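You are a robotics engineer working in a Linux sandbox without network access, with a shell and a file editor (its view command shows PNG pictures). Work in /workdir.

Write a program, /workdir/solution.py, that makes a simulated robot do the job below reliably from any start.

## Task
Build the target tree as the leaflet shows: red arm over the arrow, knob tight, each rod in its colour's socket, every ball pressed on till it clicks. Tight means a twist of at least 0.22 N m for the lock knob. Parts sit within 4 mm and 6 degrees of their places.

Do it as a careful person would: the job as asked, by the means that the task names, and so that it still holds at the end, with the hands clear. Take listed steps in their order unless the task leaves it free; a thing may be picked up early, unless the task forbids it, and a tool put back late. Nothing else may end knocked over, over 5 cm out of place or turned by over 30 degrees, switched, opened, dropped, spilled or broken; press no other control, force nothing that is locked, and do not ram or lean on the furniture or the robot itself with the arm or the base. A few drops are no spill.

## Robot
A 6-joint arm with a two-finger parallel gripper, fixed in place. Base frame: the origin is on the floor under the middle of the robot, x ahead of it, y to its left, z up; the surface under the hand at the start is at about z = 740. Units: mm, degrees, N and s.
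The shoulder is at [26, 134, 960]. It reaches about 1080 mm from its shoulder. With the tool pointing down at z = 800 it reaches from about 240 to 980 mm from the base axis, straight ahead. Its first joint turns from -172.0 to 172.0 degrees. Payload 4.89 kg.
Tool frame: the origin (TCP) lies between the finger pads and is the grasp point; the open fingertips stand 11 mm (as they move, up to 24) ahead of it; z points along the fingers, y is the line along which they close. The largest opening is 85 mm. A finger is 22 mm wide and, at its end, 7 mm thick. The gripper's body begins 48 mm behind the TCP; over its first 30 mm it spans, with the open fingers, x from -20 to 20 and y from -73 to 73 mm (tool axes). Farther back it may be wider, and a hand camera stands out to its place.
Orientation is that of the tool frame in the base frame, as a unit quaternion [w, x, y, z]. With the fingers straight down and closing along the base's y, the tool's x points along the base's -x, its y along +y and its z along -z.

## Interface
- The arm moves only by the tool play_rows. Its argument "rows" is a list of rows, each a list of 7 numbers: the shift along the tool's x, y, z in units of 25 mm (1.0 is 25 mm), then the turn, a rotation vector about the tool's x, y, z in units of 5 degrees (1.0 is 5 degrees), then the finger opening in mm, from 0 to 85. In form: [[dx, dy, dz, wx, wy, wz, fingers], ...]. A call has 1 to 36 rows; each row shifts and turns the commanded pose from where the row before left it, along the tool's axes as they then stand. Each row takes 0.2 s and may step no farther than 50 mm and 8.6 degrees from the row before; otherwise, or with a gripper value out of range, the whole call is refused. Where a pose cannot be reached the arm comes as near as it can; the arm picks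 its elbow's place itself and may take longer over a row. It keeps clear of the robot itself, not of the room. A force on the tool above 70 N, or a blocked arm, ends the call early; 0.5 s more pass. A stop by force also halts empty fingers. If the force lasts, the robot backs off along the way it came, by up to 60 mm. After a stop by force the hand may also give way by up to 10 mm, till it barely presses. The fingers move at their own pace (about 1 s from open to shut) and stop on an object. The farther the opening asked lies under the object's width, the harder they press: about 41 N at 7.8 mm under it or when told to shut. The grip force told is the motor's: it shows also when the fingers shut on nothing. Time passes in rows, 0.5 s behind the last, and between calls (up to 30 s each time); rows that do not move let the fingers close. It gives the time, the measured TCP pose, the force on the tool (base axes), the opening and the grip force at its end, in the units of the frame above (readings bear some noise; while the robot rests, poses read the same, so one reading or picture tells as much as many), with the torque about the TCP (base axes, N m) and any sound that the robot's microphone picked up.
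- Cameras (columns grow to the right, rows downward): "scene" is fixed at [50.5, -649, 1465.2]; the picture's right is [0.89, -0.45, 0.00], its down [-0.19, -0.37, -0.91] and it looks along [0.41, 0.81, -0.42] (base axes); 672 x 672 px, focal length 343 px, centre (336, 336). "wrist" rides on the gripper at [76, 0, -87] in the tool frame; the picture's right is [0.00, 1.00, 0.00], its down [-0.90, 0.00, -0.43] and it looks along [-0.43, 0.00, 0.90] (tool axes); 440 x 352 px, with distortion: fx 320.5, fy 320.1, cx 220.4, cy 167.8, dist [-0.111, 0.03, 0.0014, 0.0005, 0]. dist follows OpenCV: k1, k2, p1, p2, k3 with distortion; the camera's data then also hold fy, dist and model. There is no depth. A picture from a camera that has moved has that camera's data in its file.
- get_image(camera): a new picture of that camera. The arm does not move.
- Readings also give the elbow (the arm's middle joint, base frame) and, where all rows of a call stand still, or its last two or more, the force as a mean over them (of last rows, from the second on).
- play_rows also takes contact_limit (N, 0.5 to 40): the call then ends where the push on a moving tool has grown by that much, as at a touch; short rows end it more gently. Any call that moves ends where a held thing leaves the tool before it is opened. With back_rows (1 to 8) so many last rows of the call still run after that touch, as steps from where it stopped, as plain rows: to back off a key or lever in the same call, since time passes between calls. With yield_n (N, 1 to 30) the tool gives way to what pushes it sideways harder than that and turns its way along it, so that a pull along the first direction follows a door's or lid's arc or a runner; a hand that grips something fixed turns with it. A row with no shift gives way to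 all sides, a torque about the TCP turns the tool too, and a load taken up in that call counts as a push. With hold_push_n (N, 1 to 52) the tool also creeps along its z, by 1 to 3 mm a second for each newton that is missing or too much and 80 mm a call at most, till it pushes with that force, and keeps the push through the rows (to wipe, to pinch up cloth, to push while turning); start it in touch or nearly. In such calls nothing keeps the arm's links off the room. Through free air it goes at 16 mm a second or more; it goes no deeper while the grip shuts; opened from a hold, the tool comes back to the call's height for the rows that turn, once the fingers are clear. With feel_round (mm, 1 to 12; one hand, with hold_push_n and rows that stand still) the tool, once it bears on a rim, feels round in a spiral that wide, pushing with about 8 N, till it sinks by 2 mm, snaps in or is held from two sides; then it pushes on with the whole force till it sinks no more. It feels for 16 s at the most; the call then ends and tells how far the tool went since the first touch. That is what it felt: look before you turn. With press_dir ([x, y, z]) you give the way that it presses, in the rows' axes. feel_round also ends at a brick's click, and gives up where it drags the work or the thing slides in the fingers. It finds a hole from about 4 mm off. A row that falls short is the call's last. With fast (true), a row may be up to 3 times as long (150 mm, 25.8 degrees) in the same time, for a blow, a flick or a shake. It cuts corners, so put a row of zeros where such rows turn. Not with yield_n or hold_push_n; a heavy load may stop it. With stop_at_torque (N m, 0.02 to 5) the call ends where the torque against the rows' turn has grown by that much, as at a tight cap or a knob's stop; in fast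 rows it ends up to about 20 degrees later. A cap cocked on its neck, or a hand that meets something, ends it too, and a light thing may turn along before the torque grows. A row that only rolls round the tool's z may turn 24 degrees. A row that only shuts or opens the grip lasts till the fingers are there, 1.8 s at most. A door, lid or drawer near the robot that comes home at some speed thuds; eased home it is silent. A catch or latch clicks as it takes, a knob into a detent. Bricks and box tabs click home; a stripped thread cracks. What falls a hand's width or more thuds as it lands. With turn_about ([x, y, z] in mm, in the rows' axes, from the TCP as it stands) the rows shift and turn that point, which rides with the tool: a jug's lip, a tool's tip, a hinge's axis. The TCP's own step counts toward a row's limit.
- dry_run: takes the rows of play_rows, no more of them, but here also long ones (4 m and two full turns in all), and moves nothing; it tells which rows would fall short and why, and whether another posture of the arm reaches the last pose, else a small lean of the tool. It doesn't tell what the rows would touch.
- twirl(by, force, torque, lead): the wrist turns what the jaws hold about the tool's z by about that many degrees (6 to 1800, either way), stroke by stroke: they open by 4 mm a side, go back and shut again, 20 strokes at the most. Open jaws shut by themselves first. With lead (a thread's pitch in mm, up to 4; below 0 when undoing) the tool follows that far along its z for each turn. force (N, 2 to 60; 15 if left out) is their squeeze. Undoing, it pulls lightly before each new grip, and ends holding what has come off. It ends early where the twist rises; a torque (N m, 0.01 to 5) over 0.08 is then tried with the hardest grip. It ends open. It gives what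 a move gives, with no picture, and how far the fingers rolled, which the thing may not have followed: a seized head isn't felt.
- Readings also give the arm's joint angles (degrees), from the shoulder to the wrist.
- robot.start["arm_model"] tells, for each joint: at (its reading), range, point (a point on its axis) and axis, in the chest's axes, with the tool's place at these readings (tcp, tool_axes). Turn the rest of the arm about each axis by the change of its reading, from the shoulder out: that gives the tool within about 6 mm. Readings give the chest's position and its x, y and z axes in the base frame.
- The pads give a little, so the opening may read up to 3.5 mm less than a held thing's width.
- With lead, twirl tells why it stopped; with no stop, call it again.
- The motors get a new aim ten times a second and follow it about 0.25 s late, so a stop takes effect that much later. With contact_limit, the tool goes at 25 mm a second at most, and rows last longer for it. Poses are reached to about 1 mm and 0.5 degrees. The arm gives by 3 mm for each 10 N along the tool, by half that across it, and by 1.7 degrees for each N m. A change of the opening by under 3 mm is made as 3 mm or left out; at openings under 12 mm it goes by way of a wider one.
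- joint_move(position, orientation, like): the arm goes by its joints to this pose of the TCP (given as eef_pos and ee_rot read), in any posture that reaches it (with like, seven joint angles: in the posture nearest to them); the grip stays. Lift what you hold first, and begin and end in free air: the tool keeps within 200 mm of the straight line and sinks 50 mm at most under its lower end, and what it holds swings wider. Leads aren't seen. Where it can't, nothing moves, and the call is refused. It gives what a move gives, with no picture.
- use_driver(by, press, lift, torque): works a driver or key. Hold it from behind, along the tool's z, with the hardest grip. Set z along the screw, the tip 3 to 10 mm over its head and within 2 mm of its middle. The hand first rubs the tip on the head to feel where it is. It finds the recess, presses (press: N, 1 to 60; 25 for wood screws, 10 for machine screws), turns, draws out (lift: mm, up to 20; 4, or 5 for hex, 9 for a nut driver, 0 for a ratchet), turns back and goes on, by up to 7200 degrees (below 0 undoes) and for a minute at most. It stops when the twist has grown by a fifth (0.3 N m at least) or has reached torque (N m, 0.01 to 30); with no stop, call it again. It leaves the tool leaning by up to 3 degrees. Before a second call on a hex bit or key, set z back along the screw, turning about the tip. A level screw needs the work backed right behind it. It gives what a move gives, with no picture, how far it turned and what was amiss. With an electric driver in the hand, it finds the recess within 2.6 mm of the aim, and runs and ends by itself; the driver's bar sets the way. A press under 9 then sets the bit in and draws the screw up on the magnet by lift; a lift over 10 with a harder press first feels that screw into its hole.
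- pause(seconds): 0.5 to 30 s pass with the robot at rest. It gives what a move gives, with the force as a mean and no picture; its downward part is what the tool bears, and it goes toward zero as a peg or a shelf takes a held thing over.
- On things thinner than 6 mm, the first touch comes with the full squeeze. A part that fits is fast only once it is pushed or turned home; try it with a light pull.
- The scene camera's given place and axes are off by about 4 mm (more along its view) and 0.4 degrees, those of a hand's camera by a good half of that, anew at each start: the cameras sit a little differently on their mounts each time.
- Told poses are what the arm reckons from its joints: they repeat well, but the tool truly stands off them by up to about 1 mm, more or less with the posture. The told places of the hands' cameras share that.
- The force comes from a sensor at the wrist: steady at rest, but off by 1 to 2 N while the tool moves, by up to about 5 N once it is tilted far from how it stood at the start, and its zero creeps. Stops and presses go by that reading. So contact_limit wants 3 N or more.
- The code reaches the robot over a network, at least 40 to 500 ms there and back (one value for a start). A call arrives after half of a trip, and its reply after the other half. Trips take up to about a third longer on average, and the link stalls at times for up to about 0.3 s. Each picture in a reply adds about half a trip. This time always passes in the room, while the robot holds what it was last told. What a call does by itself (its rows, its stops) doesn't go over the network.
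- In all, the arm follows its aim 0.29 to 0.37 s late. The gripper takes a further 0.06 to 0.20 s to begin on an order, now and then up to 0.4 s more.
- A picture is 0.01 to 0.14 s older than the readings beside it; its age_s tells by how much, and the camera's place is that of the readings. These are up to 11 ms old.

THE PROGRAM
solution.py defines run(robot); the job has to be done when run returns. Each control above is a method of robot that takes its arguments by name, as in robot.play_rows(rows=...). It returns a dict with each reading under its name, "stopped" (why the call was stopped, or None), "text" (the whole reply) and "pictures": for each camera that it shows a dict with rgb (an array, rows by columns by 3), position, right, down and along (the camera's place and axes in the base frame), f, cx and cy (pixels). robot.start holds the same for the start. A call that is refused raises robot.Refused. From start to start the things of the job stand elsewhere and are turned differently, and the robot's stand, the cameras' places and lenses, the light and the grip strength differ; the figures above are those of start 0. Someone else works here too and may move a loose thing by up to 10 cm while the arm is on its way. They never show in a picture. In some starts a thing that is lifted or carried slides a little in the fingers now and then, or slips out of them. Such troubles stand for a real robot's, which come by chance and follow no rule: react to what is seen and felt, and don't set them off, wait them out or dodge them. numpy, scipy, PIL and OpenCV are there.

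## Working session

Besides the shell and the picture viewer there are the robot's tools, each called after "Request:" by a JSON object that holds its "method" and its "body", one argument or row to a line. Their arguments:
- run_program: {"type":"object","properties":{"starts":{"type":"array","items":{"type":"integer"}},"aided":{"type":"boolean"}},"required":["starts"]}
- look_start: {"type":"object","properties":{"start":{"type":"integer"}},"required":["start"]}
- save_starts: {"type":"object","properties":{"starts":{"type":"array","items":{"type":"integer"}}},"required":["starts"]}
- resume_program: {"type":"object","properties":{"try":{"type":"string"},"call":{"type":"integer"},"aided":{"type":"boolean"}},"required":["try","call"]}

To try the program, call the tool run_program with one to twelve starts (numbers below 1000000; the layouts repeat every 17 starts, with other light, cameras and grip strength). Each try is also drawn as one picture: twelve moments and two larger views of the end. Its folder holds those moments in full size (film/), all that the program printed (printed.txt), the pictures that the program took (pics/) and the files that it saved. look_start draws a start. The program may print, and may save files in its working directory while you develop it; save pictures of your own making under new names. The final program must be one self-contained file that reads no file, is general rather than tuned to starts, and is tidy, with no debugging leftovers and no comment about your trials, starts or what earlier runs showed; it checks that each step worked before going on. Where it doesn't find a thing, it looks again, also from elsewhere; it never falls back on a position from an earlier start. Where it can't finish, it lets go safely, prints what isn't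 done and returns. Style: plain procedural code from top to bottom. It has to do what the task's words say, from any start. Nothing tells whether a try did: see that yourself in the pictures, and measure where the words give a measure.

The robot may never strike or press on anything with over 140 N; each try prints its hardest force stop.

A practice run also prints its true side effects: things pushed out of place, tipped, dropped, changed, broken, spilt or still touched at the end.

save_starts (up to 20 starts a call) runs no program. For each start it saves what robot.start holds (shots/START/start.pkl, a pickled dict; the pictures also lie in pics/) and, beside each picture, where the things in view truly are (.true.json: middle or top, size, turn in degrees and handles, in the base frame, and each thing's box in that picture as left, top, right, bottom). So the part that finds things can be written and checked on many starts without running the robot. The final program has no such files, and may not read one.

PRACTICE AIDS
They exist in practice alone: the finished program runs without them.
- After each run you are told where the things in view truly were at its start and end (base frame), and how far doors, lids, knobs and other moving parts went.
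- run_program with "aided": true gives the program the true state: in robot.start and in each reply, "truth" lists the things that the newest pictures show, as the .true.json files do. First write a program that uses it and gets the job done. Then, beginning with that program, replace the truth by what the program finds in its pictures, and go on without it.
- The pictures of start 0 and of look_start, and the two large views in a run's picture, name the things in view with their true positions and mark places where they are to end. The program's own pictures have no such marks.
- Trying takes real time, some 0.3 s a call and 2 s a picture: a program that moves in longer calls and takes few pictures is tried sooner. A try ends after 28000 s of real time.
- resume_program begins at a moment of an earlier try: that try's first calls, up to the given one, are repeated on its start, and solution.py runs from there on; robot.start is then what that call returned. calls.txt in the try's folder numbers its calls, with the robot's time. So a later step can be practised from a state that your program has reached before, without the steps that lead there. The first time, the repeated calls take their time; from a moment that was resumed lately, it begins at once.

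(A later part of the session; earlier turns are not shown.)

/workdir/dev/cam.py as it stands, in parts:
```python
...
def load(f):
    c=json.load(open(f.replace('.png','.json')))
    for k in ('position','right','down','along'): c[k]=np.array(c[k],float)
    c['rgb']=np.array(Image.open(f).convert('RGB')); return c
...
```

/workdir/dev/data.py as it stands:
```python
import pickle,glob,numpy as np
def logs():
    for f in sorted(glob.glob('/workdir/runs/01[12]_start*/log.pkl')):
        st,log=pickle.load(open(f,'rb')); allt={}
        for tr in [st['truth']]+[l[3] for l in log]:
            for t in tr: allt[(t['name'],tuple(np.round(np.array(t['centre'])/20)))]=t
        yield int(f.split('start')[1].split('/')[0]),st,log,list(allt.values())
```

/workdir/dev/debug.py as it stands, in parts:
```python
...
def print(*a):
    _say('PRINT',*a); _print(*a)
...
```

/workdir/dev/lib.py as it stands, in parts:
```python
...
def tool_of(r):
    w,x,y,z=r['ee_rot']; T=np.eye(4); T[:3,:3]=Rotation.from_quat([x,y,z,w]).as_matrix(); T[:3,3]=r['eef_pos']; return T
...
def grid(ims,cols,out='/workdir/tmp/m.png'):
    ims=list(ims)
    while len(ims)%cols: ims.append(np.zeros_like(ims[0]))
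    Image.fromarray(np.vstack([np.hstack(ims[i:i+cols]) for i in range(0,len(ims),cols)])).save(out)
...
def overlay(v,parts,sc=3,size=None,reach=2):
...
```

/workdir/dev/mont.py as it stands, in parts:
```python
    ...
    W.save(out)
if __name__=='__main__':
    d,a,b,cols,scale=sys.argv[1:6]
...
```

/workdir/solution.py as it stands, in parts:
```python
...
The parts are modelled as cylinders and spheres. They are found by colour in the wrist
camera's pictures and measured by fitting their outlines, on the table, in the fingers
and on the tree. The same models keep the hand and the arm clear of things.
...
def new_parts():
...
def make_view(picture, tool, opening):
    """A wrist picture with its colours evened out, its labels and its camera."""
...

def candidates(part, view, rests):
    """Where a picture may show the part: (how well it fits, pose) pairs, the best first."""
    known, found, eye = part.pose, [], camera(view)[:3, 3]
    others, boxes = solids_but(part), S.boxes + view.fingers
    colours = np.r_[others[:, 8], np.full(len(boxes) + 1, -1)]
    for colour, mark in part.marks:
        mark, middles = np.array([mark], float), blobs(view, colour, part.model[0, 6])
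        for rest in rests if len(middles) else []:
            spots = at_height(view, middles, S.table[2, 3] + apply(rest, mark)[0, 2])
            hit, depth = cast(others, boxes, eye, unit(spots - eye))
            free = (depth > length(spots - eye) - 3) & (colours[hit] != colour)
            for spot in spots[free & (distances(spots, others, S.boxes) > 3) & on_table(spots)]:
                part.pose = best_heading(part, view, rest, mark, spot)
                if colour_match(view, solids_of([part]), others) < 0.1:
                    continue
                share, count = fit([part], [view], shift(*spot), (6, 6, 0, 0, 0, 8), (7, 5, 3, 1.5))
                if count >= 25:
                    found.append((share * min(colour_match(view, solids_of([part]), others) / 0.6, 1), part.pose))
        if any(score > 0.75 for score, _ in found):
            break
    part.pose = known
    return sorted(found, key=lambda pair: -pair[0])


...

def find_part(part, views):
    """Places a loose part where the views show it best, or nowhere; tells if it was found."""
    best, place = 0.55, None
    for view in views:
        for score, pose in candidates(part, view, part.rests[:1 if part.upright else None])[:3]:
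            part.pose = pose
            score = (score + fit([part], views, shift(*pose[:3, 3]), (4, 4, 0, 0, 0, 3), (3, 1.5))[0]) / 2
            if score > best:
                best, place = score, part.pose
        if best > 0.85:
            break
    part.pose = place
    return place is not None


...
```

View /workdir/runs/013_start17/film.png

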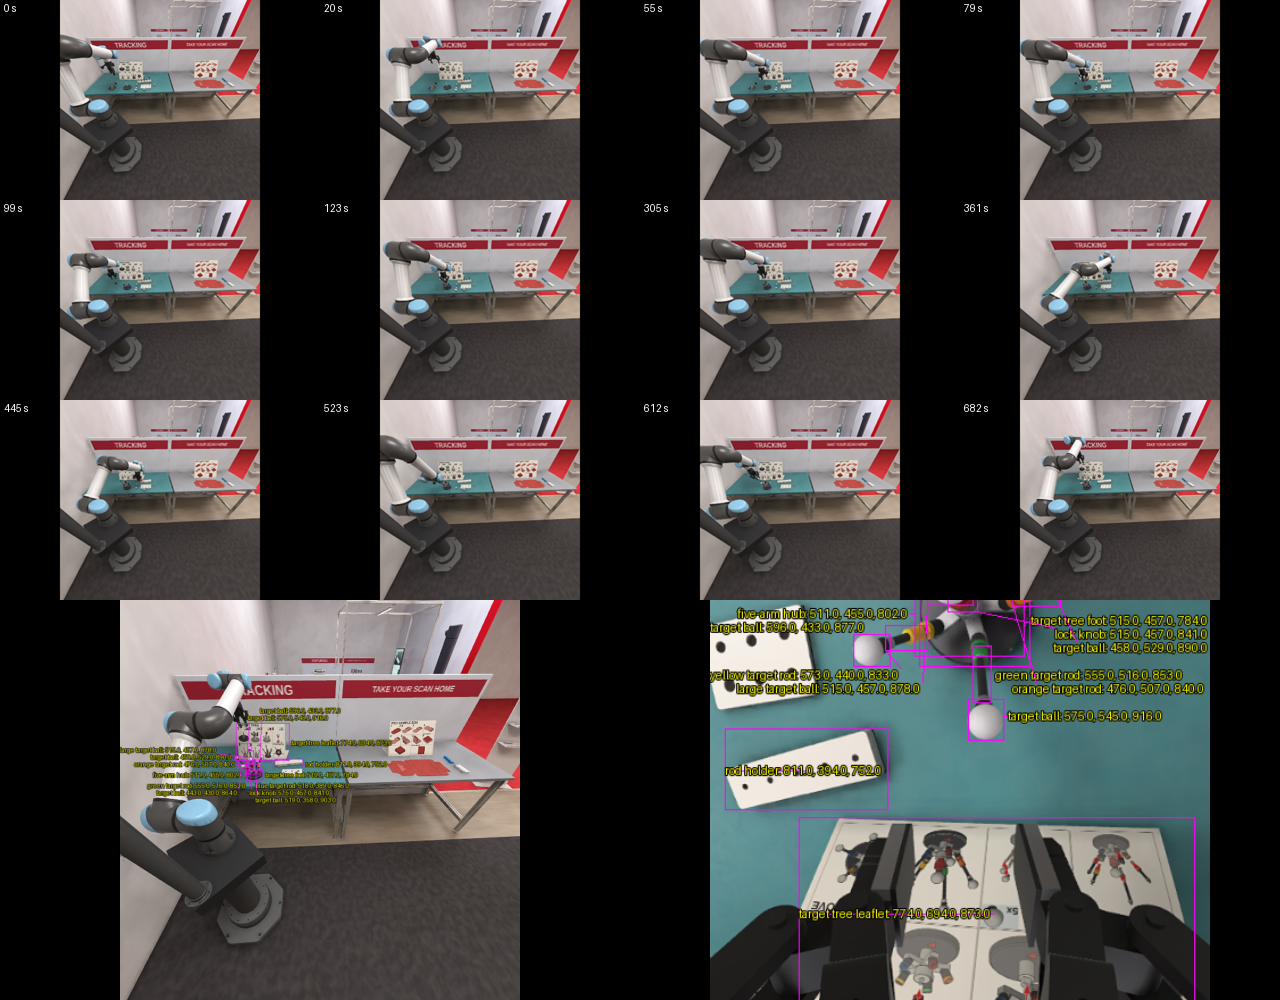

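```bash
cd /workdir && cat runs/013_start17/printed.txt | cut -c1-600; sed -n 1,135p runs/013_start17/debug.txt | cut -c1-230 | sed -n '20,135p'
```

```text
the ball for the red rod is not seen in its place
built 13 of 13; sim 682 s, real 790 s, calls 290
    find_all 8.5s [('foot', [518.0, 453.0, 740.0]), ('hub', [353.0, 610.0, 740.0]), ('lock knob', [449.0, 689.0, 740.0]), ('arge ball', [553.0, 280.0, 740.0]), ('green rod', [811.0, 391.0, 744.0]), ('blue rod', [883.0, 337.0, 744.
  #24 travel 22  t 55.0 [517.9, 454.1, 911.3] F [-1.0, 0.0, -0.2] o 85.2  
  #26 travel 11  t 58.1 [517.3, 452.6, 890.0] F [-0.3, -0.1, 0.5] o 85.2  
  #28 travel 12  t 61.5 [517.4, 453.0, 910.1] F [-0.7, -0.2, -0.5] o 85.2  
    fit #29 measure_foot foot 0.83/475 [-0.8 -1.2 -0.   0.  -0.   0. ] err[ 0.5 -0.7 -0.5] tilt 0.0/0 yaw 14.0
PICK hub
PLAN_GRASP hub
    plan_grasp 0.2s ('lean 0', array([-0. ,  0. , 36.9]), 'roll 71')
  #30 travel 7  t 64.7 [352.7, 609.6, 862.3] F [-0.4, -0.5, -0.4] o 48.5  
    fit #31 pick hub 0.85/395 [-0.3  2.  -0.  -0.   0.   0. ] err[ 0.8 -1.  -0.5] tilt 0.0/0 yaw 0.3
  #32 straight 1  t 65.9 [353.2, 612.4, 853.8] F [-0.3, -0.3, 0.1] o 48.5  
  #33 straight 4 {'contact_limit': 8} t 69.7 [353.0, 612.0, 776.8] F [-0.7, -0.5, -0.2] o 48.5  
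    fit #34 pick hub 0.68/713 [ 0.3  0.1  0.  -0.  -0.  -0. ] err[ 1.1 -0.9 -0.5] tilt 0.0/0 yaw 0.3
  #35 straight 1 {'contact_limit': 8} t 70.9 [353.0, 611.9, 776.7] F [-0.6, -0.1, 0.5] o 48.5  
  #36 set_fingers 1  t 72.5 [353.2, 612.0, 776.7] F [-0.5, -0.2, 0.2] o 31.9  mean force: [-0.56, -0.39, -0.01]
    fit #37 follow_held hub 0.70/269 [ 0.   0.4 -0.1  0.1 -0.1 -0.1] err[ 0.2 -0.5 -0.4] tilt 0.1/0 yaw 0.4
  #38 straight 5  t 74.5 [353.0, 611.5, 816.7] F [-0.8, -0.1, -2.2] o 31.9  
MOUNT hub
  #39 travel 20  t 79.3 [517.0, 454.4, 898.1] F [-0.5, 0.0, -2.1] o 31.9 seat[ 0.8 -0.1 76.5] 
    fit #40 follow_held hub 0.69/273 [ 0.2 -0.1 -0.   0.1  0.1 -0.1] err[ 0.3 -0.6 -0.1] tilt 0.3/0 yaw -0.4
    fit #40 follow_tree foot 0.83/109 [-0.2  0.2 -0.  -0.   0.   0. ] err[ 0.7 -0.8 -0.5] tilt 0.0/0 yaw -0.1
  #41 straight 2 {'contact_limit': 8} t 81.5 [517.3, 454.7, 869.4] F [-0.5, -0.3, -1.8] o 31.9 seat[ 0.4 -0.4 47.8] 
    fit #42 follow_held hub 0.71/273 [ 0.2  0.1 -0.2  0.1  0.1 -0.1] err[ 0.2 -0.2 -0.6] tilt 0.2/0 yaw 0.1
    fit #42 follow_tree foot 0.85/85 [ 0.1 -0.1 -0.  -0.   0.  -0. ] err[ 0.6 -0.7 -0.5] tilt 0.0/0 yaw -0.1
  #43 straight 26 {'contact_limit': 4} t 87.6 [517.7, 454.8, 821.9] F [-0.9, -0.6, -1.5] o 31.9 seat[-0.1 -0.3  0.4] stopped in row 26: CONTACT
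  #44 press 6 {'hold_push_n': 8} t 89.6 [517.6, 454.9, 821.6] F [-2.3, -2.0, 6.6] o 31.9 seat[-0.1 -0.5  0.1] mean force: [-2.39, -1.74, 5.75]
  #45 press 6 {'hold_push_n': 1.5} t 91.5 [517.6, 454.9, 821.6] F [-1.1, -0.9, 0.4] o 31.9 seat[-0.  -0.5  0.1] mean force: [-1.0, -0.9, 0.66]
  #46 set_fingers 1  t 92.7 [517.6, 454.9, 821.6] F [-0.4, -0.7, 0.4] o 44.4  mean force: [-0.77, -0.68, 0.19]
  #47 straight 6  t 94.7 [517.5, 454.9, 881.6] F [-0.7, -0.2, -0.4] o 44.4  
    fit #48 follow_tree hub 0.84/427 [-0.2 -0.1 -0.2  0.  -0.  -0.3] err[ 0.8 -0.2 -0.7] tilt 0.0/0 yaw -0.4
    fit #48 mount hub 0.84/348 [-0.  -0.  -0.1  0.  -0.  -0. ] err[ 0.9 -0.1 -0.7] tilt 0.0/0 yaw -0.4
PICK lock knob
PLAN_GRASP lock knob
    plan_grasp 0.1s ('lean 0', array([ 0. , -0. , 34.3]), 'roll 1')
  #49 travel 8  t 97.5 [449.1, 689.1, 858.9] F [-0.7, -0.8, -0.5] o 44.4  
    fit #50 pick lock knob 0.77/116 [-0.   1.5  0.   0.   0.  -0. ] err[ 0.8 -0.3 -0. ] tilt 0.0/0
  #51 straight 1  t 98.7 [449.2, 690.6, 851.3] F [-0.6, -0.1, 0.6] o 44.4  
  #52 straight 4 {'contact_limit': 8} t 102.5 [448.6, 690.5, 773.9] F [-1.2, -0.7, 0.4] o 44.4  
    fit #53 pick lock knob 0.60/229 [-0.1  0.3  0.  -0.  -0.  -0. ] err[ 0.7 -0.   0. ] tilt 0.0/0
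  #54 straight 1 {'contact_limit': 8} t 103.7 [448.6, 690.5, 774.0] F [-1.0, -0.6, 0.4] o 44.4  
  #55 set_fingers 1  t 105.3 [448.6, 690.5, 774.1] F [-0.8, -0.3, 0.4] o 27.6  mean force: [-0.96, -0.28, 0.29]
    fit #56 follow_held lock knob 0.54/92 [-0.3  0.1 -0.2 -0.1  0.8 -0. ] err[-0.   0.1  0.2] tilt 0.8/0
  #57 straight 5  t 107.2 [449.1, 690.6, 814.0] F [-0.6, -0.5, -0.7] o 27.6  
MOUNT lock knob
  #58 travel 16  t 111.3 [517.6, 454.0, 896.5] F [-0.4, -0.5, -0.5] o 27.6 seat[ 0.7 -0.3 45.8] 
    fit #59 follow_held lock knob 0.50/92 [-0.4  0.1 -0.3  0.1  0.8 -0. ] err[-0.2 -0.5  0.7] tilt 0.3/1
    fit #59 follow_tree hub 0.86/387 [-0.1 -0.1 -0.   0.  -0.   0. ] err[ 0.9 -0.  -0.6] tilt 0.0/0 yaw -0.3
  #60 straight 2 {'contact_limit': 8} t 113.8 [518.9, 454.3, 866.5] F [-0.7, -0.2, 0.2] o 27.6 seat[-0.3 -0.  15.7] 
    fit #61 follow_held lock knob 0.52/94 [-0.4  0.4 -0.3  0.   1.  -0. ] err[-0.1 -0.5 -0.3] tilt 0.3/1
    fit #61 follow_tree hub 0.87/324 [ 0.1  0.1  0.   0.  -0.  -0. ] err[ 0.8 -0.1 -0.5] tilt 0.0/0 yaw -0.3
  #62 straight 10 {'contact_limit': 4} t 115.9 [518.2, 454.1, 858.5] F [-1.1, -0.8, 0.2] o 27.6 seat[ 0.5 -0.   7.7] stopped in row 6: CONTACT
  #63 tighten 33 {'hold_push_n': 6} t 123.3 [517.8, 454.9, 857.1] F [-2.2, -1.2, 3.9] o 27.6 seat[-0.3 -0.2  6.3] 
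  #64 press 6 {'hold_push_n': 1.5} t 125.3 [517.9, 454.9, 857.1] F [-1.3, -0.3, 2.8] o 27.6 seat[-0.4 -0.2  6.3] mean force: [-1.55, -0.6, 2.19]
  #65 set_fingers 1  t 126.6 [517.9, 454.9, 856.0] F [-0.5, -0.3, 0.3] o 40.1  mean force: [-0.8, -0.29, 0.81]
  #66 straight 1  t 127.6 [517.8, 454.9, 856.0] F [-0.5, -0.1, 0.0] o 40.1  
  #67 mount 0 {'by': 1440, 'force': 15, 'lead': 1.25, 'torque': 0.3} t 195.1 [517.5, 454.3, 854.0] F [-0.6, -0.9, 0.0] o 41.3  mean force: [-0.57, -0.9, -0.2] | fingers rolled: 900.0 | strokes: 6
  #68 mount 0 {'by': 1440, 'force': 15, 'lead': 1.25, 'torque': 0.3} t 262.3 [517.7, 454.3, 853.0] F [-0.7, -0.6, 0.0] o 41.3  mean force: [-0.74, -0.38, -0.17] | fingers rolled: 900.0 | strokes: 6
  #69 mount 0 {'by': 1440, 'force': 15, 'lead': 1.25, 'torque': 0.3} t 287.9 [517.5, 454.4, 853.4] F [-0.6, -0.2, -0.6] o 41.5  mean force: [-0.67, -0.09, -0.38] | fingers rolled: 102.0 | strokes: 3 | stopped: the twist at the wri
  #70 straight 5  t 289.7 [517.4, 454.3, 913.5] F [-0.6, 0.2, -0.6] o 41.5  
    fit #71 follow_tree hub 0.77/572 [ 0.1 -0.1  0.1  0.  -0.  -0. ] err[ 0.7 -0.1 -0.5] tilt 0.0/0 yaw -0.3
    fit #71 mount lock knob 0.68/113 [-0. -0.  0.  0. -0.  0.] err[ 0.5 -0.5  0.1] tilt 0.0/0
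PICK large ball
PLAN_GRASP large ball
    plan_grasp 0.1s ('lean 0', array([ 0. , -0. , 33.7]), 'roll -4')
  #72 travel 9  t 292.7 [553.8, 279.9, 858.4] F [-0.4, -0.2, 0.0] o 50.4  
    fit #73 pick large ball 1.00/64 [-0.2  1.6  0.  -0.  -0.  -0. ] err[ 0.2 -1.1 -0.5] tilt 0.0/0
  #74 straight 1  t 293.9 [553.3, 282.3, 851.3] F [-0.5, -0.4, 0.6] o 50.4  
  #75 straight 4 {'contact_limit': 8} t 297.8 [553.1, 281.8, 773.2] F [-0.9, -0.3, 0.5] o 50.4  
    fit #76 pick large ball 0.93/138 [ 0.1  0.2  0.   0.  -0.  -0. ] err[ 0.3 -0.9 -0.5] tilt 0.0/0
  #77 straight 1 {'contact_limit': 8} t 299.0 [553.0, 282.0, 773.2] F [-0.3, 0.0, 0.5] o 50.4  
  #78 set_fingers 1  t 300.6 [553.0, 282.0, 773.3] F [-0.5, -0.3, 0.7] o 33.1  mean force: [-0.36, -0.29, 0.47]
    fit #79 follow_held large ball 0.72/69 [ 0.   0.5  0.  -0.  -0.2 -0. ] err[ 0.2 -0.5 -0.5] tilt 0.2/0
  #80 straight 4  t 302.3 [552.7, 281.8, 813.5] F [-0.5, 0.0, -0.7] o 33.1  
MOUNT large ball
  #81 travel 7  t 304.6 [516.4, 454.7, 933.3] F [-0.3, -0.6, -0.7] o 33.1 seat[ 1.2  0.4 42.9] 
    fit #82 follow_held large ball 0.78/69 [-0.1  0.3 -0.1  0.  -0.4 -0. ] err[-0.3  0.2 -0.4] tilt 0.5/0
    fit #82 follow_tree hub 0.80/547 [ 0.1 -0.  -0.   0.  -0.  -0. ] err[ 0.5 -0.1 -0.6] tilt 0.0/0 yaw -0.3
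  #83 straight 2 {'contact_limit': 8} t 306.8 [517.3, 453.8, 904.3] F [-0.6, -0.2, -0.3] o 33.1 seat[-0.3  0.2 14.1] 
    fit #84 follow_held large ball 0.71/69 [-0.1  0.3 -0.   0.  -0.4 -0. ] err[0.5 0.2 0.5] tilt 0.1/0
    fit #84 follow_tree hub 0.82/411 [-0.1 -0.   0.1  0.  -0.   0.2] err[ 0.7 -0.1 -0.5] tilt 0.0/0 yaw -0.2
  #85 straight 9 {'contact_limit': 4} t 309.0 [517.5, 454.4, 895.8] F [-1.0, 0.9, -0.8] o 33.1 seat[ 0.1 -0.2  5.4] stopped in row 7: CONTACT
  #86 press 4 {'hold_push_n': 8, 'feel_round': 4} t 315.9 [517.0, 453.7, 891.5] F [-0.5, 0.8, 1.5] o 33.1 seat[0.1 0.1 1.1] mean force: [-2.23, 0.2, 7.57] | the tool went since the first touch: [-0.4, -0.6, 0.2] | stopped in row 4
  #87 press 8 {'hold_push_n': 12} t 318.3 [517.2, 453.9, 891.2] F [-2.2, -1.0, 10.9] o 33.1 seat[ 0.1 -0.2  0.8] mean force: [-1.99, -0.77, 10.42]
  #88 press 8 {'hold_push_n': 18} t 320.7 [517.2, 454.1, 890.2] F [-3.8, -1.4, 17.3] o 33.1 seat[ 0.2 -0.3 -0.2] mean force: [-3.54, -1.32, 16.53] | heard: snap
  #89 press 6 {'hold_push_n': 1.5} t 322.6 [517.2, 454.1, 890.2] F [-1.1, 0.1, 2.8] o 33.1 seat[ 0.2 -0.3 -0.2] mean force: [-1.23, 0.06, 3.94]
  #90 set_fingers 1  t 324.2 [517.5, 453.3, 889.1] F [-0.6, -0.2, 0.5] o 45.6  mean force: [-0.65, -0.17, 1.01]
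  #91 straight 6  t 326.2 [517.0, 454.3, 949.4] F [-0.7, -0.3, 0.1] o 45.6  
    fit #92 follow_tree hub 0.83/531 [ 0.2  0.2  0.1  0.   0.  -0.1] err[ 0.6 -0.3 -0.5] tilt 0.0/0 yaw -0.3
    fit #92 mount large ball 0.77/64 [-0.  0. -0. -0. -0.  0.] err[ 0.5 -0.7 -0.4] tilt 0.0/0
PICK green rod
PLAN_GRASP green rod
    plan_grasp 0.3s ('lean 10', array([-1.6,  1.3, 88.8]), 'roll -2')
  #93 travel 9  t 329.4 [809.1, 389.7, 918.8] F [-1.1, 0.1, 0.0] o 30.5  
    fit #94 pick green rod 0.80/126 [ 0.2  1.5  0.  -0.   0.   0. ] err[ 0.4 -1.1 -0. ] tilt 0.0/0
  #95 straight 1  t 330.6 [809.5, 392.2, 909.1] F [-0.6, -0.5, 0.2] o 30.5  
  #96 straight 4 {'contact_limit': 8} t 334.4 [809.4, 392.7, 833.0] F [-0.6, -0.4, 0.3] o 30.5  
    fit #97 pick green rod 0.73/241 [ 0.2  0.1  0.  -0.   0.   0. ] err[ 0.5 -0.9  0. ] tilt 0.0/0
  #98 straight 1 {'contact_limit': 8} t 335.6 [809.5, 392.7, 832.5] F [-0.3, -0.3, 0.5] o 30.5  
  #99 set_fingers 1  t 337.2 [809.5, 392.8, 833.2] F [-1.2, -0.4, 1.0] o 7.9  mean force: [-0.76, -0.4, 0.69]
    fit #100 follow_held green rod 0.77/64 [-0.   0.1 -0.1  0.   0.1 -0. ] err[ 0.3 -0.4  0.1] tilt 0.1/0
  #101 straight 4  t 338.9 [809.7, 391.8, 873.0] F [-0.6, -0.5, -0.5] o 7.9  
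MOUNT green rod
  #102 travel 12  t 342.4 [571.6, 545.2, 925.0] F [-1.0, -0.2, -0.3] o 7.9 seat[-0.   0.4 55.2] 
    fit #103 follow_held green rod 0.86/92 [-0.1  0.2 -0.   0.   0.  -0.1] err[ 0.9 -0.6 -0.2] tilt 27.9/28
    fit #103 follow_tree hub 0.69/409 [ 0.3  0.2  0.1  0.  -0.  -0.1] err[ 0.4 -0.6 -0.5] tilt 0.0/0 yaw -0.4
  #104 straight 2 {'contact_limit': 8} t 344.6 [564.7, 533.3, 899.7] F [-1.0, 0.4, 0.0] o 7.9 seat[ 0.2  0.1 26.6] 
    fit #105 follow_held green rod 0.75/93 [ 0.1  0.3  0.   0.1  0.2 -0.2] err[-0.2 -0.5  0.5] tilt 28.1/28
    fit #105 follow_tree hub 0.66/396 [ 0. -0.  0.  0. -0. -0.] err[ 0.3 -0.6 -0.5] tilt 0.0/0 yaw -0.4
  #106 straight 16 {'contact_limit': 4} t 348.8 [558.8, 523.3, 876.9] F [-0.7, 0.7, 0.3] o 7.9 seat[0.3 0.  0.9] stopped in row 16: CONTACT
  #107 press 6 {'hold_push_n': 8} t 350.8 [558.7, 523.0, 876.9] F [0.0, 4.3, 7.5] o 7.9 seat[ 0.4 -0.1  0.8] mean force: [0.35, 3.11, 6.74]
  #108 press 6 {'hold_push_n': 1.5} t 352.7 [558.9, 523.3, 876.9] F [-1.3, 0.5, -0.1] o 7.9 seat[ 0.3 -0.   0.9] mean force: [-0.64, 1.31, 2.44]
  #109 set_fingers 1  t 354.1 [558.9, 523.2, 876.9] F [-1.3, 0.4, 0.0] o 19.7  mean force: [-1.15, 0.32, 0.15]
  #110 straight 6  t 356.1 [573.2, 547.5, 929.4] F [-1.4, 0.0, -0.5] o 19.7  
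    fit #111 follow_tree hub 0.66/477 [ 0.   0.1  0.2  0.   0.  -0. ] err[ 0.3 -0.7 -0.4] tilt 0.0/0 yaw -0.4
    fit #111 mount green rod 0.75/110 [ 0.  -0.   0.   0.3  1.   0. ] err[ 0.7 -1.2 -0.7] tilt 30.0/29
PICK blue rod
```

```bash
cd /workdir && awk '/^MOUNT red rod/,0' runs/013_start17/debug.txt | grep -v "PLAN_GRASP\|set_fingers\| pick \|straight [145] " | cut -c1-215 | head -120
```

```text
MOUNT red rod
  #180 travel 18  t 489.2 [431.4, 425.3, 890.3] F [-0.3, -1.1, 0.0] o 13.7 seat[-0.2 -0.2 55.2] 
    fit #181 follow_held red rod 0.34/89 [ 0.6  0.3  0.6  0.  -0.3 -0. ] err[-0.5  0.1  0.9] tilt 28.2/28
    fit #181 follow_tree hub 0.62/432 [-0.2  0.5  0.1  0.  -0.  -0.3] err[ 0.7 -0.7 -0.4] tilt 0.0/0 yaw -0.2
  #182 straight 2 {'contact_limit': 8} t 491.4 [444.5, 429.7, 865.3] F [-0.7, -1.0, -0.8] o 13.7 seat[-0.2 -0.1 26.3] 
    fit #183 follow_held red rod 0.30/88 [ 0.6  0.3  0.5  0.1  0.2 -0. ] err[ 0.6 -0.4  0. ] tilt 27.7/28
    fit #183 follow_tree hub 0.69/262 [-0.1 -0.2  0.1  0.   0.   0. ] err[ 0.7 -0.4 -0.5] tilt 0.0/0 yaw -0.1
  #184 straight 16 {'contact_limit': 4} t 495.5 [455.8, 434.1, 842.6] F [-1.2, 0.0, 0.6] o 13.7 seat[0.1 0.1 0.8] stopped in row 16: CONTACT
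  #185 press 6 {'hold_push_n': 8} t 497.5 [455.9, 434.1, 842.6] F [-4.7, -0.9, 5.2] o 13.7 seat[-0.   0.   0.7] mean force: [-4.11, -1.26, 5.59]
  #186 press 6 {'hold_push_n': 1.5} t 499.4 [455.6, 434.1, 842.6] F [-0.4, -0.4, 0.4] o 13.7 seat[ 0.2 -0.1  0.8] mean force: [-0.87, -0.56, 1.86]
    fit #189 follow_tree hub 0.56/645 [ 0.4  0.1  0.2 -0.   0.   0.1] err[ 0.4 -0.7 -0.4] tilt 0.0/0 yaw -0.1
    fit #189 mount red rod 0.61/66 [-0.   0.   0.   0.1 -0.7 -0. ] err[-0.3 -0.3 -0.3] tilt 28.3/28
PICK ball for the red rod
    plan_grasp 0.1s ('lean 0', array([-0. , -0. , 32.3]), 'roll -1')
  #190 travel 14  t 506.9 [657.0, 398.5, 858.1] F [-0.5, -0.2, 0.2] o 41.5  
    fit #197 follow_held ball for the red rod 0.67/55 [-0.1  0.1 -0.2  0.  -0.   0. ] err[0.2 0.1 0.2] tilt 0.0/0
MOUNT ball for the red rod
  #199 travel 14  t 520.4 [417.7, 421.0, 916.4] F [0.0, -0.6, -0.4] o 24.5 seat[-0.4 -0.5 43.6] 
    fit #200 follow_held ball for the red rod 0.43/54 [-0.   0.2  0.   0.  -0.2  0. ] err[ 0.7 -0.4  0. ] tilt 28.3/28
    fit #200 follow_tree hub 0.59/631 [-0.1  0.3  0.3 -0.  -0.  -0.1] err[ 0.6 -0.8 -0.3] tilt 0.0/0 yaw -0.1
    fit #200 line_up red rod 0.62/66 [-0.   0.   0.  -0.1 -0.2  0. ] err[ 0.  -0.4 -0.2] tilt 28.1/28
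  #201 straight 2 {'contact_limit': 8} t 522.7 [431.8, 424.7, 889.9] F [-0.3, -0.8, -0.1] o 24.5 seat[-0.   0.3 13.2] 
    fit #202 follow_held ball for the red rod 0.51/55 [ 0.1 -0.  -0.  -0.  -0.1  0. ] err[ 0.8 -0.8 -0.5] tilt 27.9/28
    fit #202 follow_tree hub 0.56/440 [-0.4  0.   0.1  0.  -0.  -0.1] err[ 1.  -0.7 -0.5] tilt 0.0/0 yaw -0.2
    fit #202 line_up red rod 0.71/55 [-0.   0.   0.  -0.2 -0.2 -0. ] err[ 0.4 -0.3 -0.4] tilt 27.9/28
  #203 straight 9 {'contact_limit': 4} t 525.5 [437.8, 427.7, 879.9] F [-1.4, -1.0, 0.4] o 24.5 seat[-0.7 -0.4  1.6] stopped in row 9: CONTACT
  #204 press 8 {'hold_push_n': 12} t 527.9 [438.0, 427.7, 879.6] F [-5.7, -2.7, 9.0] o 24.5 seat[-0.8 -0.3  1.2] mean force: [-5.64, -2.44, 8.53]
  #205 press 8 {'hold_push_n': 18} t 530.2 [438.4, 428.6, 878.9] F [-7.3, -3.7, 14.1] o 24.5 seat[-1.1 -1.1  0.3] mean force: [-8.27, -3.52, 13.8] | heard: snap
  #206 press 6 {'hold_push_n': 1.5} t 532.3 [438.3, 428.4, 878.9] F [-0.5, -0.7, 2.1] o 24.5 seat[-0.9 -1.   0.4] mean force: [-1.86, -0.9, 3.95]
    fit #209 follow_tree hub 0.62/858 [ 0.5  0.1  0.1  0.   0.  -0. ] err[ 0.5 -1.  -0.4] tilt 0.0/0 yaw -0.2
    fit #209 mount ball for the red rod 0.27/52 [-0.  0. -0. -0. -0. -0.] err[ 1.6 -0.4 -0.2] tilt 27.9/29
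PRINT the ball for the red rod is not seen in its place
PICK ball for the yellow rod
    plan_grasp 0.1s ('lean 0', array([ 0. , -0. , 32.3]), 'roll -1')
  #210 travel 13  t 539.5 [592.8, 323.9, 857.9] F [-0.6, -0.3, 0.5] o 40.8  
    fit #217 follow_held ball for the yellow rod 0.63/57 [ 0.   0.4 -0.1  0.   0.1 -0. ] err[ 0.4 -0.3  0.1] tilt 0.1/0
MOUNT ball for the yellow rod
  #219 travel 8  t 551.5 [625.6, 424.2, 926.9] F [-0.5, -0.4, 1.1] o 24.5 seat[ 0.4  0.2 42.7] 
    fit #220 follow_held ball for the yellow rod 0.73/56 [-0.2  0.2 -0.1  0.  -0.2 -0. ] err[ 0.1 -0.4 -0.4] tilt 29.7/30
    fit #220 follow_tree hub 0.76/740 [-0.2 -0.7  0.2  0.  -0.   0.5] err[ 0.5 -0.3 -0.3] tilt 0.0/0 yaw 0.3
    fit #220 line_up yellow rod 0.72/88 [ 0.  -0.   0.   0.1  0.  -0. ] err[ 0.4 -0.  -0.1] tilt 29.7/29
  #221 straight 2 {'contact_limit': 8} t 553.8 [611.6, 429.4, 902.9] F [0.1, -0.3, 1.8] o 24.5 seat[ 0.1  0.2 14.5] 
    fit #222 follow_held ball for the yellow rod 0.71/56 [-0.   0.  -0.   0.  -0.2 -0. ] err[-0.  -0.4 -0.5] tilt 29.4/29
    fit #222 follow_tree hub 0.74/672 [ 0.3  0.1  0.3  0.  -0.  -0. ] err[ 0.3 -0.5 -0.3] tilt 0.0/0 yaw 0.3
    fit #222 line_up yellow rod 0.69/83 [ 0.   0.   0.  -0.   0.1  0. ] err[ 0.2 -0.2 -0.1] tilt 29.8/29
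  #223 straight 10 {'contact_limit': 4} t 556.2 [608.3, 430.7, 895.5] F [0.4, -0.5, 2.3] o 24.5 seat[0.4 0.4 6.3] stopped in row 7: CONTACT
  #224 press 4 {'hold_push_n': 8, 'feel_round': 4} t 574.2 [604.8, 431.2, 891.6] F [4.2, -1.3, 8.6] o 24.5 seat[-0.5 -0.   1.2] mean force: [2.0, -0.99, 8.89] | the tool went since the first touch: [-1.2, -0.1, 0.2]
  #225 press 8 {'hold_push_n': 12} t 576.5 [604.2, 430.9, 891.4] F [4.9, -1.5, 10.4] o 24.5 seat[-0.9 -0.4  0.8] mean force: [4.7, -1.3, 10.17]
  #226 press 8 {'hold_push_n': 18} t 578.9 [604.3, 431.4, 890.7] F [8.6, -2.6, 16.5] o 24.5 seat[-0.5  0.1  0.1] mean force: [7.57, -1.92, 15.11] | heard: snap
  #227 press 6 {'hold_push_n': 1.5} t 580.9 [604.7, 431.4, 890.7] F [0.7, 0.4, 1.7] o 24.5 seat[-0.4  0.2  0.3] mean force: [1.84, -0.14, 3.86]
    fit #230 follow_tree hub 0.75/811 [0.1 0.  0.1 0.  0.  0.1] err[ 0.2 -0.6 -0.5] tilt 0.0/0 yaw 0.3
    fit #230 mount ball for the yellow rod 0.77/52 [-0.  0. -0. -0. -0. -0.] err[ 0.9 -0.6 -1.3] tilt 29.8/29
PICK ball for the orange rod
    plan_grasp 0.1s ('lean 0', array([ 0. , -0. , 32.3]), 'roll -4')
  #231 travel 8  t 586.9 [640.1, 197.9, 857.2] F [-0.5, 0.1, 0.2] o 40.8  
    fit #238 follow_held ball for the orange rod 0.72/53 [-0.   0.2 -0.1  0.   0.  -0. ] err[ 0.6 -0.1  0.1] tilt 0.0/0
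MOUNT ball for the orange rod
  #240 travel 19  t 601.3 [440.6, 551.2, 940.4] F [-1.3, -0.3, -2.1] o 24.0 seat[ 0.1 -0.5 42.8] 
    fit #241 follow_held ball for the orange rod 0.80/51 [-0.1  0.3  0.1  0.  -0.4 -0. ] err[ 0.6 -0.7 -0.2] tilt 29.4/29
    fit #241 follow_tree hub 0.68/873 [-0.5  0.5  0.2  0.   0.  -0.4] err[ 0.8 -0.9 -0.3] tilt 0.0/0 yaw -0.1
    fit #241 line_up orange rod 0.72/92 [ 0.   0.  -0.  -0.1 -0.1 -0. ] err[ 0.6 -1.1 -0.5] tilt 29.5/29
  #242 straight 2 {'contact_limit': 8} t 603.6 [450.8, 540.0, 915.8] F [-1.1, 0.6, -1.5] o 24.0 seat[-0.1 -0.8 14. ] 
    fit #243 follow_held ball for the orange rod 0.79/52 [-0.1  0.3  0.   0.  -0.5 -0. ] err[0.8 0.  0.3] tilt 29.8/30
    fit #243 follow_tree hub 0.64/846 [ 0.  -0.2  0.4  0.   0.   0. ] err[ 0.7 -0.7 -0.1] tilt 0.0/0 yaw -0.0
    fit #243 line_up orange rod 0.66/87 [ 0. -0.  0.  0.  0.  0.] err[ 0.4 -0.9 -0.3] tilt 29.6/29
  #244 straight 9 {'contact_limit': 4} t 606.6 [454.0, 534.5, 905.6] F [-1.6, 0.2, -0.4] o 24.0 seat[-0.8  0.2  1.8] stopped in row 9: CONTACT
  #245 press 8 {'hold_push_n': 12} t 609.0 [454.6, 534.3, 904.0] F [-5.5, 4.6, 9.3] o 24.0 seat[-0.4 -0.3  0.1] mean force: [-4.79, 4.3, 8.39] | heard: snap
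  #246 press 6 {'hold_push_n': 1.5} t 611.0 [454.0, 534.3, 903.9] F [-1.6, 2.1, 1.5] o 24.0 seat[0.  0.2 0.2] mean force: [-2.2, 2.16, 2.33]
  #248 straight 6  t 614.1 [436.4, 556.6, 955.2] F [-0.7, -0.3, -2.1] o 35.5  
    fit #249 follow_tree hub 0.71/898 [-0.2  0.5  0.4  0.   0.  -0.1] err[ 1.1 -1.1 -0.2] tilt 0.0/0 yaw -0.2
    fit #249 mount ball for the orange rod 0.94/52 [-0. -0. -0.  0. -0.  0.] err[ 0.7 -1.  -0.8] tilt 29.6/29
PICK ball for the blue rod
    plan_grasp 0.1s ('lean 10', array([-1.4, -1.7, 32.1]), 'roll -38')
  #250 travel 19  t 619.3 [889.7, 435.0, 856.5] F [-0.3, -0.1, 0.2] o 40.8  
    fit #257 follow_held ball for the blue rod 0.69/59 [ 0.   0.2 -0.   0.   0.1 -0. ] err[-0.2 -0.4  0. ] tilt 0.1/0
MOUNT ball for the blue rod
  #259 travel 12  t 632.3 [518.8, 328.5, 954.7] F [0.5, -0.9, 1.2] o 24.0 seat[-0.8 -0.4 43. ] 
    fit #260 follow_held ball for the blue rod 0.56/59 [ 0.   0.1  0.  -0.  -0.2  0. ] err[ 0.2 -0.1 -0.2] tilt 28.9/29
    fit #260 follow_tree hub 0.69/1028 [ 0.5 -0.7 -0.2  0.   0.   0.1] err[ 0.4 -0.6 -0.8] tilt 0.0/0 yaw -0.0
    fit #260 line_up blue rod 0.62/100 [ 0.   0.   0.  -0.2 -0.1  0. ] err[ 0.  -0.1 -0.2] tilt 28.8/29
  #261 straight 2 {'contact_limit': 8} t 634.6 [519.3, 342.1, 928.2] F [0.0, -1.4, 1.1] o 24.0 seat[ 0.5  0.7 14. ] 
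    fit #262 follow_held ball for the blue rod 0.46/59 [-0.1  0.3  0.  -0.  -0.2  0.1] err[ 0.6 -0.2 -0.5] tilt 29.2/29
    fit #262 follow_tree hub 0.66/959 [ 0.   0.1  0.   0.   0.  -0. ] err[ 0.4 -0.7 -0.5] tilt 0.0/0 yaw -0.0
    fit #262 line_up blue rod 0.59/100 [ 0.   0.   0.  -0.1 -0.  -0. ] err[ 0.1 -0.2  0.1] tilt 28.8/29
  #263 straight 9 {'contact_limit': 4} t 637.5 [518.6, 348.6, 917.6] F [0.2, -1.7, 2.6] o 24.0 seat[-0.2  0.2  1.3] stopped in row 9: CONTACT
  #264 press 8 {'hold_push_n': 12} t 639.9 [518.5, 349.0, 917.4] F [0.4, -6.1, 10.9] o 24.0 seat[-0.4  0.1  0.9] mean force: [0.46, -5.3, 9.39]
  #265 press 8 {'hold_push_n': 18} t 642.3 [518.8, 349.8, 916.6] F [0.3, -7.6, 15.0] o 24.0 seat[-0.7  0.5 -0.1] mean force: [0.48, -7.87, 14.47] | heard: snap
  #266 press 6 {'hold_push_n': 1.5} t 644.3 [518.3, 349.1, 916.5] F [1.4, 0.8, 1.3] o 24.0 seat[-0.2 -0.1  0.1] mean force: [1.38, -0.94, 3.82]
  #268 straight 6  t 647.6 [519.3, 319.8, 969.4] F [0.5, -0.4, 0.5] o 35.5  
    fit #269 follow_tree hub 0.72/1095 [ 0.3  0.1  0.  -0.   0.   0. ] err[ 0.2 -0.9 -0.6] tilt 0.0/0 yaw -0.0
    fit #269 mount ball for the blue rod 0.88/58 [ 0. -0. -0.  0.  0. -0.] err[ 0.5 -0.4 -0.4] tilt 28.8/29
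PICK ball for the green rod
    plan_grasp 0.3s ('lean 20', array([-4.4, -0. , 31.5]), 'roll 4')
  #270 travel 11  t 651.4 [841.7, 181.9, 857.9] F [-0.8, -0.6, -0.4] o 40.8  
    fit #277 follow_held ball for the green rod 0.50/66 [ 0.1  0.2  0.1  0.   0.2 -0. ] err[ 0.9 -0.7 -0.1] tilt 0.2/0
MOUNT ball for the green rod
  #279 travel 14  t 664.8 [588.9, 565.5, 968.4] F [-0.7, -0.4, -0.7] o 24.5 seat[-0.5 -0.  43.2] 
    fit #280 follow_held ball for the green rod 0.51/67 [ 0.4  0.1  0.3 -0.   0.2  0. ] err[ 0.7 -0.7  0.1] tilt 29.9/30
    fit #280 follow_tree hub 0.75/420 [-0.1  0.4  0.4  0.   0.   0. ] err[ 0.5 -1.2 -0.2] tilt 0.0/0 yaw -0.0
    fit #280 line_up green rod 0.79/108 [ 0.   0.   0.  -0.1  0.2 -0. ] err[ 0.6 -1.5 -0.6] tilt 30.1/29
  #281 straight 2 {'contact_limit': 8} t 667.1 [581.4, 554.2, 943.0] F [-0.8, 0.1, -0.3] o 24.5 seat[ 0.1 -0.5 13.9] 
    fit #282 follow_held ball for the green rod 0.64/67 [ 0.3  0.4  0.3  0.   0.1 -0. ] err[ 0.3 -0.8 -0.3] tilt 30.0/30
    fit #282 follow_tree hub 0.75/447 [ 0.1 -0.1  0.4  0.   0.  -0. ] err[ 0.4 -1.2 -0.2] tilt 0.0/0 yaw -0.0
    fit #282 line_up green rod 0.78/106 [ 0. -0.  0. -0.  0.  0.] err[ 0.5 -1.4 -0.6] tilt 30.1/29
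  #283 straight 9 {'contact_limit': 4} t 669.9 [577.5, 548.9, 932.9] F [-0.8, 0.8, 0.5] o 24.5 seat[-0.3 -0.1  2. ] stopped in row 9: CONTACT
  #284 press 8 {'hold_push_n': 12} t 672.3 [577.7, 548.0, 932.6] F [2.3, 5.4, 10.6] o 24.5 seat[-0.5 -0.9  1.4] mean force: [2.04, 4.81, 9.7]
  #285 press 8 {'hold_push_n': 18} t 674.6 [576.7, 547.4, 932.0] F [3.6, 7.3, 15.3] o 24.5 seat[-1.  -0.4  0.4] mean force: [3.35, 7.0, 14.05] | heard: snap
  #286 press 6 {'hold_push_n': 1.5} t 676.6 [577.2, 548.7, 931.2] F [-0.2, 1.4, 2.2] o 24.5 seat[0.2 0.1 0.3] mean force: [0.45, 2.8, 4.66]
  #288 straight 6  t 680.0 [593.9, 573.5, 983.1] F [-1.0, -0.3, -0.6] o 36.7  
    fit #289 follow_tree hub 0.84/417 [ 0.   0.4  0.3  0.   0.  -0. ] err[ 0.5 -1.6 -0.2] tilt 0.0/0 yaw -0.0
    fit #289 mount ball for the green rod 1.00/62 [ 0.  0.  0. -0. -0.  0.] err[ 1.  -1.  -1.4] tilt 30.1/29
```

```bash
cd /workdir && cat > dev/hist.py <<'E'
import sys,pickle,numpy as np
# history of true poses: python3 dev/hist.py RUN name
st,log=pickle.load(open(sys.argv[1]+'/log.pkl','rb')); last={}
for i,(n,k,r) in enumerate(log):
    if n!='get_image': continue
    for t in r.get('truth',[]):
        if any(a in t['name'] for a in sys.argv[2].split(',')):
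            v=(t['centre'],t['yaw'],t['tilt'])
            if last.get(t['name'])!=v: print('#%d'%(i+1),t['name'],*v)
            last[t['name']]=v
E
python3 dev/hist.py runs/013_start17 foot; grep -n "^MOUNT\|feel_round" runs/013_start17/debug.txt | cut -c1-260
```

```text
#3 target tree foot [517.0, 455.0, 784.0] -67.0 0
#131 target tree foot [516.0, 457.0, 784.0] -69.0 0
#170 target tree foot [515.0, 457.0, 784.0] -70.0 0
37:MOUNT hub
63:MOUNT lock knob
93:MOUNT large ball
101:  #86 press 4 {'hold_push_n': 8, 'feel_round': 4} t 315.9 [517.0, 453.7, 891.5] F [-0.5, 0.8, 1.5] o 33.1 seat[0.1 0.1 1.1] mean force: [-2.23, 0.2, 7.57] | the tool went since the first touch: [-0.4, -0.6, 0.2] | stopped in row 4: it sank and bears again,
121:MOUNT green rod
147:MOUNT blue rod
155:  #126 press 4 {'hold_push_n': 8, 'feel_round': 4} t 397.1 [520.6, 382.6, 862.5] F [0.3, -7.2, 6.3] o 7.9 seat[-2.5 -2.7 -1.3] mean force: [0.26, -4.74, 7.38] | the tool went since the first touch: [-3.1, 3.2, 0.2]
174:MOUNT orange rod
200:MOUNT yellow rod
208:  #165 press 4 {'hold_push_n': 8, 'feel_round': 4} t 464.9 [577.1, 438.9, 841.9] F [-0.5, -1.7, 1.5] o 13.9 seat[ 0.4 -0.6  0.2] mean force: [2.77, 0.66, 7.0] | the tool went since the first touch: [-1.2, -1.2, 0.3] | stopped in row 4: it sank and bears ag
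227:MOUNT red rod
253:MOUNT ball for the red rod
283:MOUNT ball for the yellow rod
293:  #224 press 4 {'hold_push_n': 8, 'feel_round': 4} t 574.2 [604.8, 431.2, 891.6] F [4.2, -1.3, 8.6] o 24.5 seat[-0.5 -0.   1.2] mean force: [2.0, -0.99, 8.89] | the tool went since the first touch: [-1.2, -0.1, 0.2]
313:MOUNT ball for the orange rod
341:MOUNT ball for the blue rod
370:MOUNT ball for the green rod
```

```bash
cd /workdir && sed -n '147,160p;200,212p' runs/013_start17/debug.txt | cut -c1-250; grep -A1 "contact_limit': 4" runs/013_start17/debug.txt | grep straight | cut -c1-200 | sed 's/.*seat/seat/'
```

```text
MOUNT blue rod
  #121 travel 13  t 373.6 [525.1, 352.8, 911.5] F [0.4, -1.0, 1.6] o 7.9 seat[ 0.  -0.3 55.5] 
    fit #122 follow_held blue rod 0.36/61 [-0.2  0.5 -0.2 -0.   0.2 -0. ] err[ 0.7 -0.1 -0.2] tilt 27.9/28
    fit #122 follow_tree hub 0.80/546 [-0.6 -0.5 -0.1 -0.   0.   0.2] err[ 0.7  0.  -0.7] tilt 0.0/0 yaw -0.2
  #123 straight 2 {'contact_limit': 8} t 375.9 [524.6, 367.1, 885.6] F [0.3, -1.0, 1.5] o 7.9 seat[ 0.1  0.2 26.7] 
    fit #124 follow_held blue rod 0.68/63 [-0.   0.5 -0.   0.   0.3 -0. ] err[-0.   0.1 -0.3] tilt 27.8/28
    fit #124 follow_tree hub 0.78/473 [-0.  -0.1 -0.1 -0.   0.   0.1] err[ 0.6  0.1 -0.7] tilt 0.0/0 yaw -0.1
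  #125 straight 16 {'contact_limit': 4} t 378.3 [524.5, 371.5, 878.0] F [-0.1, -0.5, 1.2] o 7.9 seat[-0.2 -0.1 17.8] stopped in row 8: CONTACT
  #126 press 4 {'hold_push_n': 8, 'feel_round': 4} t 397.1 [520.6, 382.6, 862.5] F [0.3, -7.2, 6.3] o 7.9 seat[-2.5 -2.7 -1.3] mean force: [0.26, -4.74, 7.38] | the tool went since the first touch: [-3.1, 3.2, 0.2]
  #127 press 6 {'hold_push_n': 8} t 399.0 [520.6, 382.5, 862.5] F [0.6, -6.5, 3.9] o 7.9 seat[-2.5 -2.7 -1.2] mean force: [0.53, -6.59, 5.23]
  #128 press 6 {'hold_push_n': 1.5} t 401.0 [520.5, 382.3, 862.6] F [2.0, -3.0, -0.7] o 7.9 seat[-2.5 -2.9 -1. ] mean force: [1.26, -3.6, 0.33]
  #129 set_fingers 1  t 402.2 [520.8, 383.6, 863.8] F [0.0, -0.6, 1.6] o 19.7  mean force: [0.52, -1.08, 1.24]
  #130 straight 6  t 404.1 [522.2, 356.0, 916.1] F [0.2, 0.0, 0.8] o 19.7  
    fit #131 follow_tree hub 0.81/618 [ 0.4 -2.5  0.1  0.  -0.  -1.6] err[ 0.2 -0.6 -0.5] tilt 0.0/0 yaw 0.2
MOUNT yellow rod
  #160 travel 5  t 451.7 [603.1, 432.4, 891.1] F [-0.2, -0.6, 1.0] o 13.9 seat[ 0.   0.2 55.9] 
    fit #161 follow_held yellow rod 0.70/115 [-0.   0.5 -0.2  0.6  0.5  0. ] err[ 0.9  0.1 -0.1] tilt 28.2/28
    fit #161 follow_tree hub 0.81/627 [-0.  -0.5  0.3  0.  -0.   0.2] err[ 0.  -0.7 -0.3] tilt 0.0/0 yaw 0.1
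  #162 straight 2 {'contact_limit': 8} t 453.9 [589.4, 436.3, 864.2] F [-0.3, -0.2, 1.8] o 13.9 seat[ 0.3 -0.3 25.7] 
    fit #163 follow_held yellow rod 0.65/110 [-0.   0.4 -0.2  0.6  0.2  0. ] err[ 0.2 -0.1 -0.1] tilt 27.8/27
    fit #163 follow_tree hub 0.78/550 [-0.1 -0.   0.3  0.  -0.  -0. ] err[ 0.1 -0.6 -0.3] tilt 0.0/0 yaw 0.1
  #164 straight 15 {'contact_limit': 4} t 456.2 [585.9, 438.0, 857.6] F [-0.5, 1.0, 0.9] o 13.9 seat[ 0.2  0.4 18.1] stopped in row 7: CONTACT
  #165 press 4 {'hold_push_n': 8, 'feel_round': 4} t 464.9 [577.1, 438.9, 841.9] F [-0.5, -1.7, 1.5] o 13.9 seat[ 0.4 -0.6  0.2] mean force: [2.77, 0.66, 7.0] | the tool went since the first touch: [-1.2, -1.2, 0.3] | stopped in row 4: it sank and be
  #166 press 6 {'hold_push_n': 8} t 466.9 [576.9, 439.0, 841.9] F [2.7, -4.2, 5.7] o 13.9 seat[ 0.3 -0.7  0. ] mean force: [2.01, -3.5, 5.88]
  #167 press 6 {'hold_push_n': 1.5} t 468.8 [577.1, 439.0, 841.9] F [-0.9, -2.0, 2.1] o 13.9 seat[ 0.3 -0.7  0.1] mean force: [-0.42, -2.28, 2.67]
  #168 set_fingers 1  t 470.2 [577.1, 440.2, 842.0] F [-0.4, 0.1, 1.4] o 25.7  mean force: [-0.36, -0.67, 1.51]
  #169 straight 5  t 472.0 [604.5, 432.7, 895.4] F [-0.6, 0.1, 1.0] o 25.7  
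seat[-0.1 -0.3  0.4] stopped in row 26: CONTACT
seat[ 0.5 -0.   7.7] stopped in row 6: CONTACT
seat[ 0.1 -0.2  5.4] stopped in row 7: CONTACT
seat[0.3 0.  0.9] stopped in row 16: CONTACT
seat[-0.2 -0.1 17.8] stopped in row 8: CONTACT
seat[ 0.4 -0.2  0.6] stopped in row 16: CONTACT
seat[ 0.2  0.4 18.1] stopped in row 7: CONTACT
seat[0.1 0.1 0.8] stopped in row 16: CONTACT
seat[-0.7 -0.4  1.6] stopped in row 9: CONTACT
seat[0.4 0.4 6.3] stopped in row 7: CONTACT
seat[-0.8  0.2  1.8] stopped in row 9: CONTACT
seat[-0.2  0.2  1.3] stopped in row 9: CONTACT
seat[-0.3 -0.1  2. ] stopped in row 9: CONTACT
```

```bash
cd /workdir && cat > dev/replay.py <<'E'
# python3 dev/replay.py RUN who[,who] [from to] [cols]: replays the run's own solution.py; pickles the state at each matching fit
import sys,pickle,copy,os,numpy as np,cv2
run_dir=os.path.abspath(sys.argv[1]); st,log=pickle.load(open(run_dir+'/log.pkl','rb'))
class End(BaseException): pass
class Fake:
    start=st; Refused=RuntimeError; i=0
    def __getattr__(s,name):
        def f(**k):
            if Fake.i>=len(log): raise End
            n,_,r=log[Fake.i]; Fake.i+=1; assert n==name,(Fake.i,n,name)
            r=dict(r); r['pictures']={c:{**p,'rgb':cv2.imdecode(p['rgb'],1)} for c,p in r.get('pictures',{}).items()}
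            return r
        return f
G={'__name__':'sol'}; exec(compile(open(run_dir+'/solution.py').read(),'sol','exec'),G)
S=G['S']; states=[]; inner=G['_fit']
def spy(parts,views,frame,*a,**k):
    who=sys._getframe(2).f_code.co_name
    if who in('candidates','find_part'): return inner(parts,views,frame,*a,**k)
    before=[p.pose for p in parts]; r=inner(parts,views,frame,*a,**k); idx=lambda p:[i for i,q in enumerate(S.parts) if q is p]
    states.append(dict(n=Fake.i,who=who,parts=sum(map(idx,parts),[]),before=before,poses=[p.pose for p in S.parts],built=[p.built for p in S.parts],held=idx(S.held),boxes=S.boxes,he=S.hand_eye,gain=S.gain,tool=S.tool,opening=S.reading['opening'],table=S.table,size=S.table_size,r=r,frame=frame,width=getattr(S,'width',0)))
    return r
G['_fit']=spy
try: G['_run'](G['_Robot'](Fake()))
except End: pass
except Exception as e: print('ended by',repr(e))
pickle.dump(states,open(run_dir+'/states.pkl','wb'))
E
cat >> dev/lib.py <<'E'
_logs={}
def runlog(run):
    if run not in _logs: _logs.clear(); _logs[run]=pickle.load(open(run+'/log.pkl','rb'))[1]
    return _logs[run]
def states(run):
    import os
    if not os.path.exists(run+'/states.pkl'): os.system(f'OMP_NUM_THREADS=1 python3 /workdir/dev/replay.py {run} >/dev/null')
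    return pickle.load(open(run+'/states.pkl','rb'))
def view_at(run,n):
    log=runlog(run); p=dict(log[n-1][2]['pictures']['wrist']); p['rgb']=cv2.imdecode(p['rgb'],1)
    r=[l[2] for l in log[:n] if l[0]!='get_image'][-1]; v=make_view(p,tool_of(r),r['opening']); v.truth=log[n-1][2].get('truth'); return v
def restore(run,s):
    new_parts(); S.boxes,S.hand_eye,S.gain,S.tool,S.table,S.table_size,S.width=s['boxes'],s['he'],s['gain'],s['tool'],s['table'],s['size'],s['width']; S.shoulder=np.array([60,0,960.])
    for p,q,b in zip(S.parts,s['poses'],s['built']): p.pose,p.built=q,b
    S.held=S.parts[s['held'][0]] if s['held'] else None
    return view_at(run,s['n']),[S.parts[i] for i in s['parts']]
def label(im,t): cv2.putText(im,t,(3,14),0,0.45,(255,255,0)); return im
E
python3 - <<'E'
exec(open('/workdir/dev/lib.py').read())
run='/workdir/runs/013_start17'; ims=[]
for s in states(run):
    if (s['who']=='follow_held' and s['n'] in(61,84,105,124,163,183,202,282)) or (s['who']=='mount' and s['n']==209) or (s['who']=='line_up' and s['n']==222):
        v,P=restore(run,s); ims.append(label(overlay(v,P,sc=2.6,size=390),'%d %s %.2f'%(s['n'],P[0].name,s['r'][0])))
grid(ims,5)
E
```

```text
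(no output)
```

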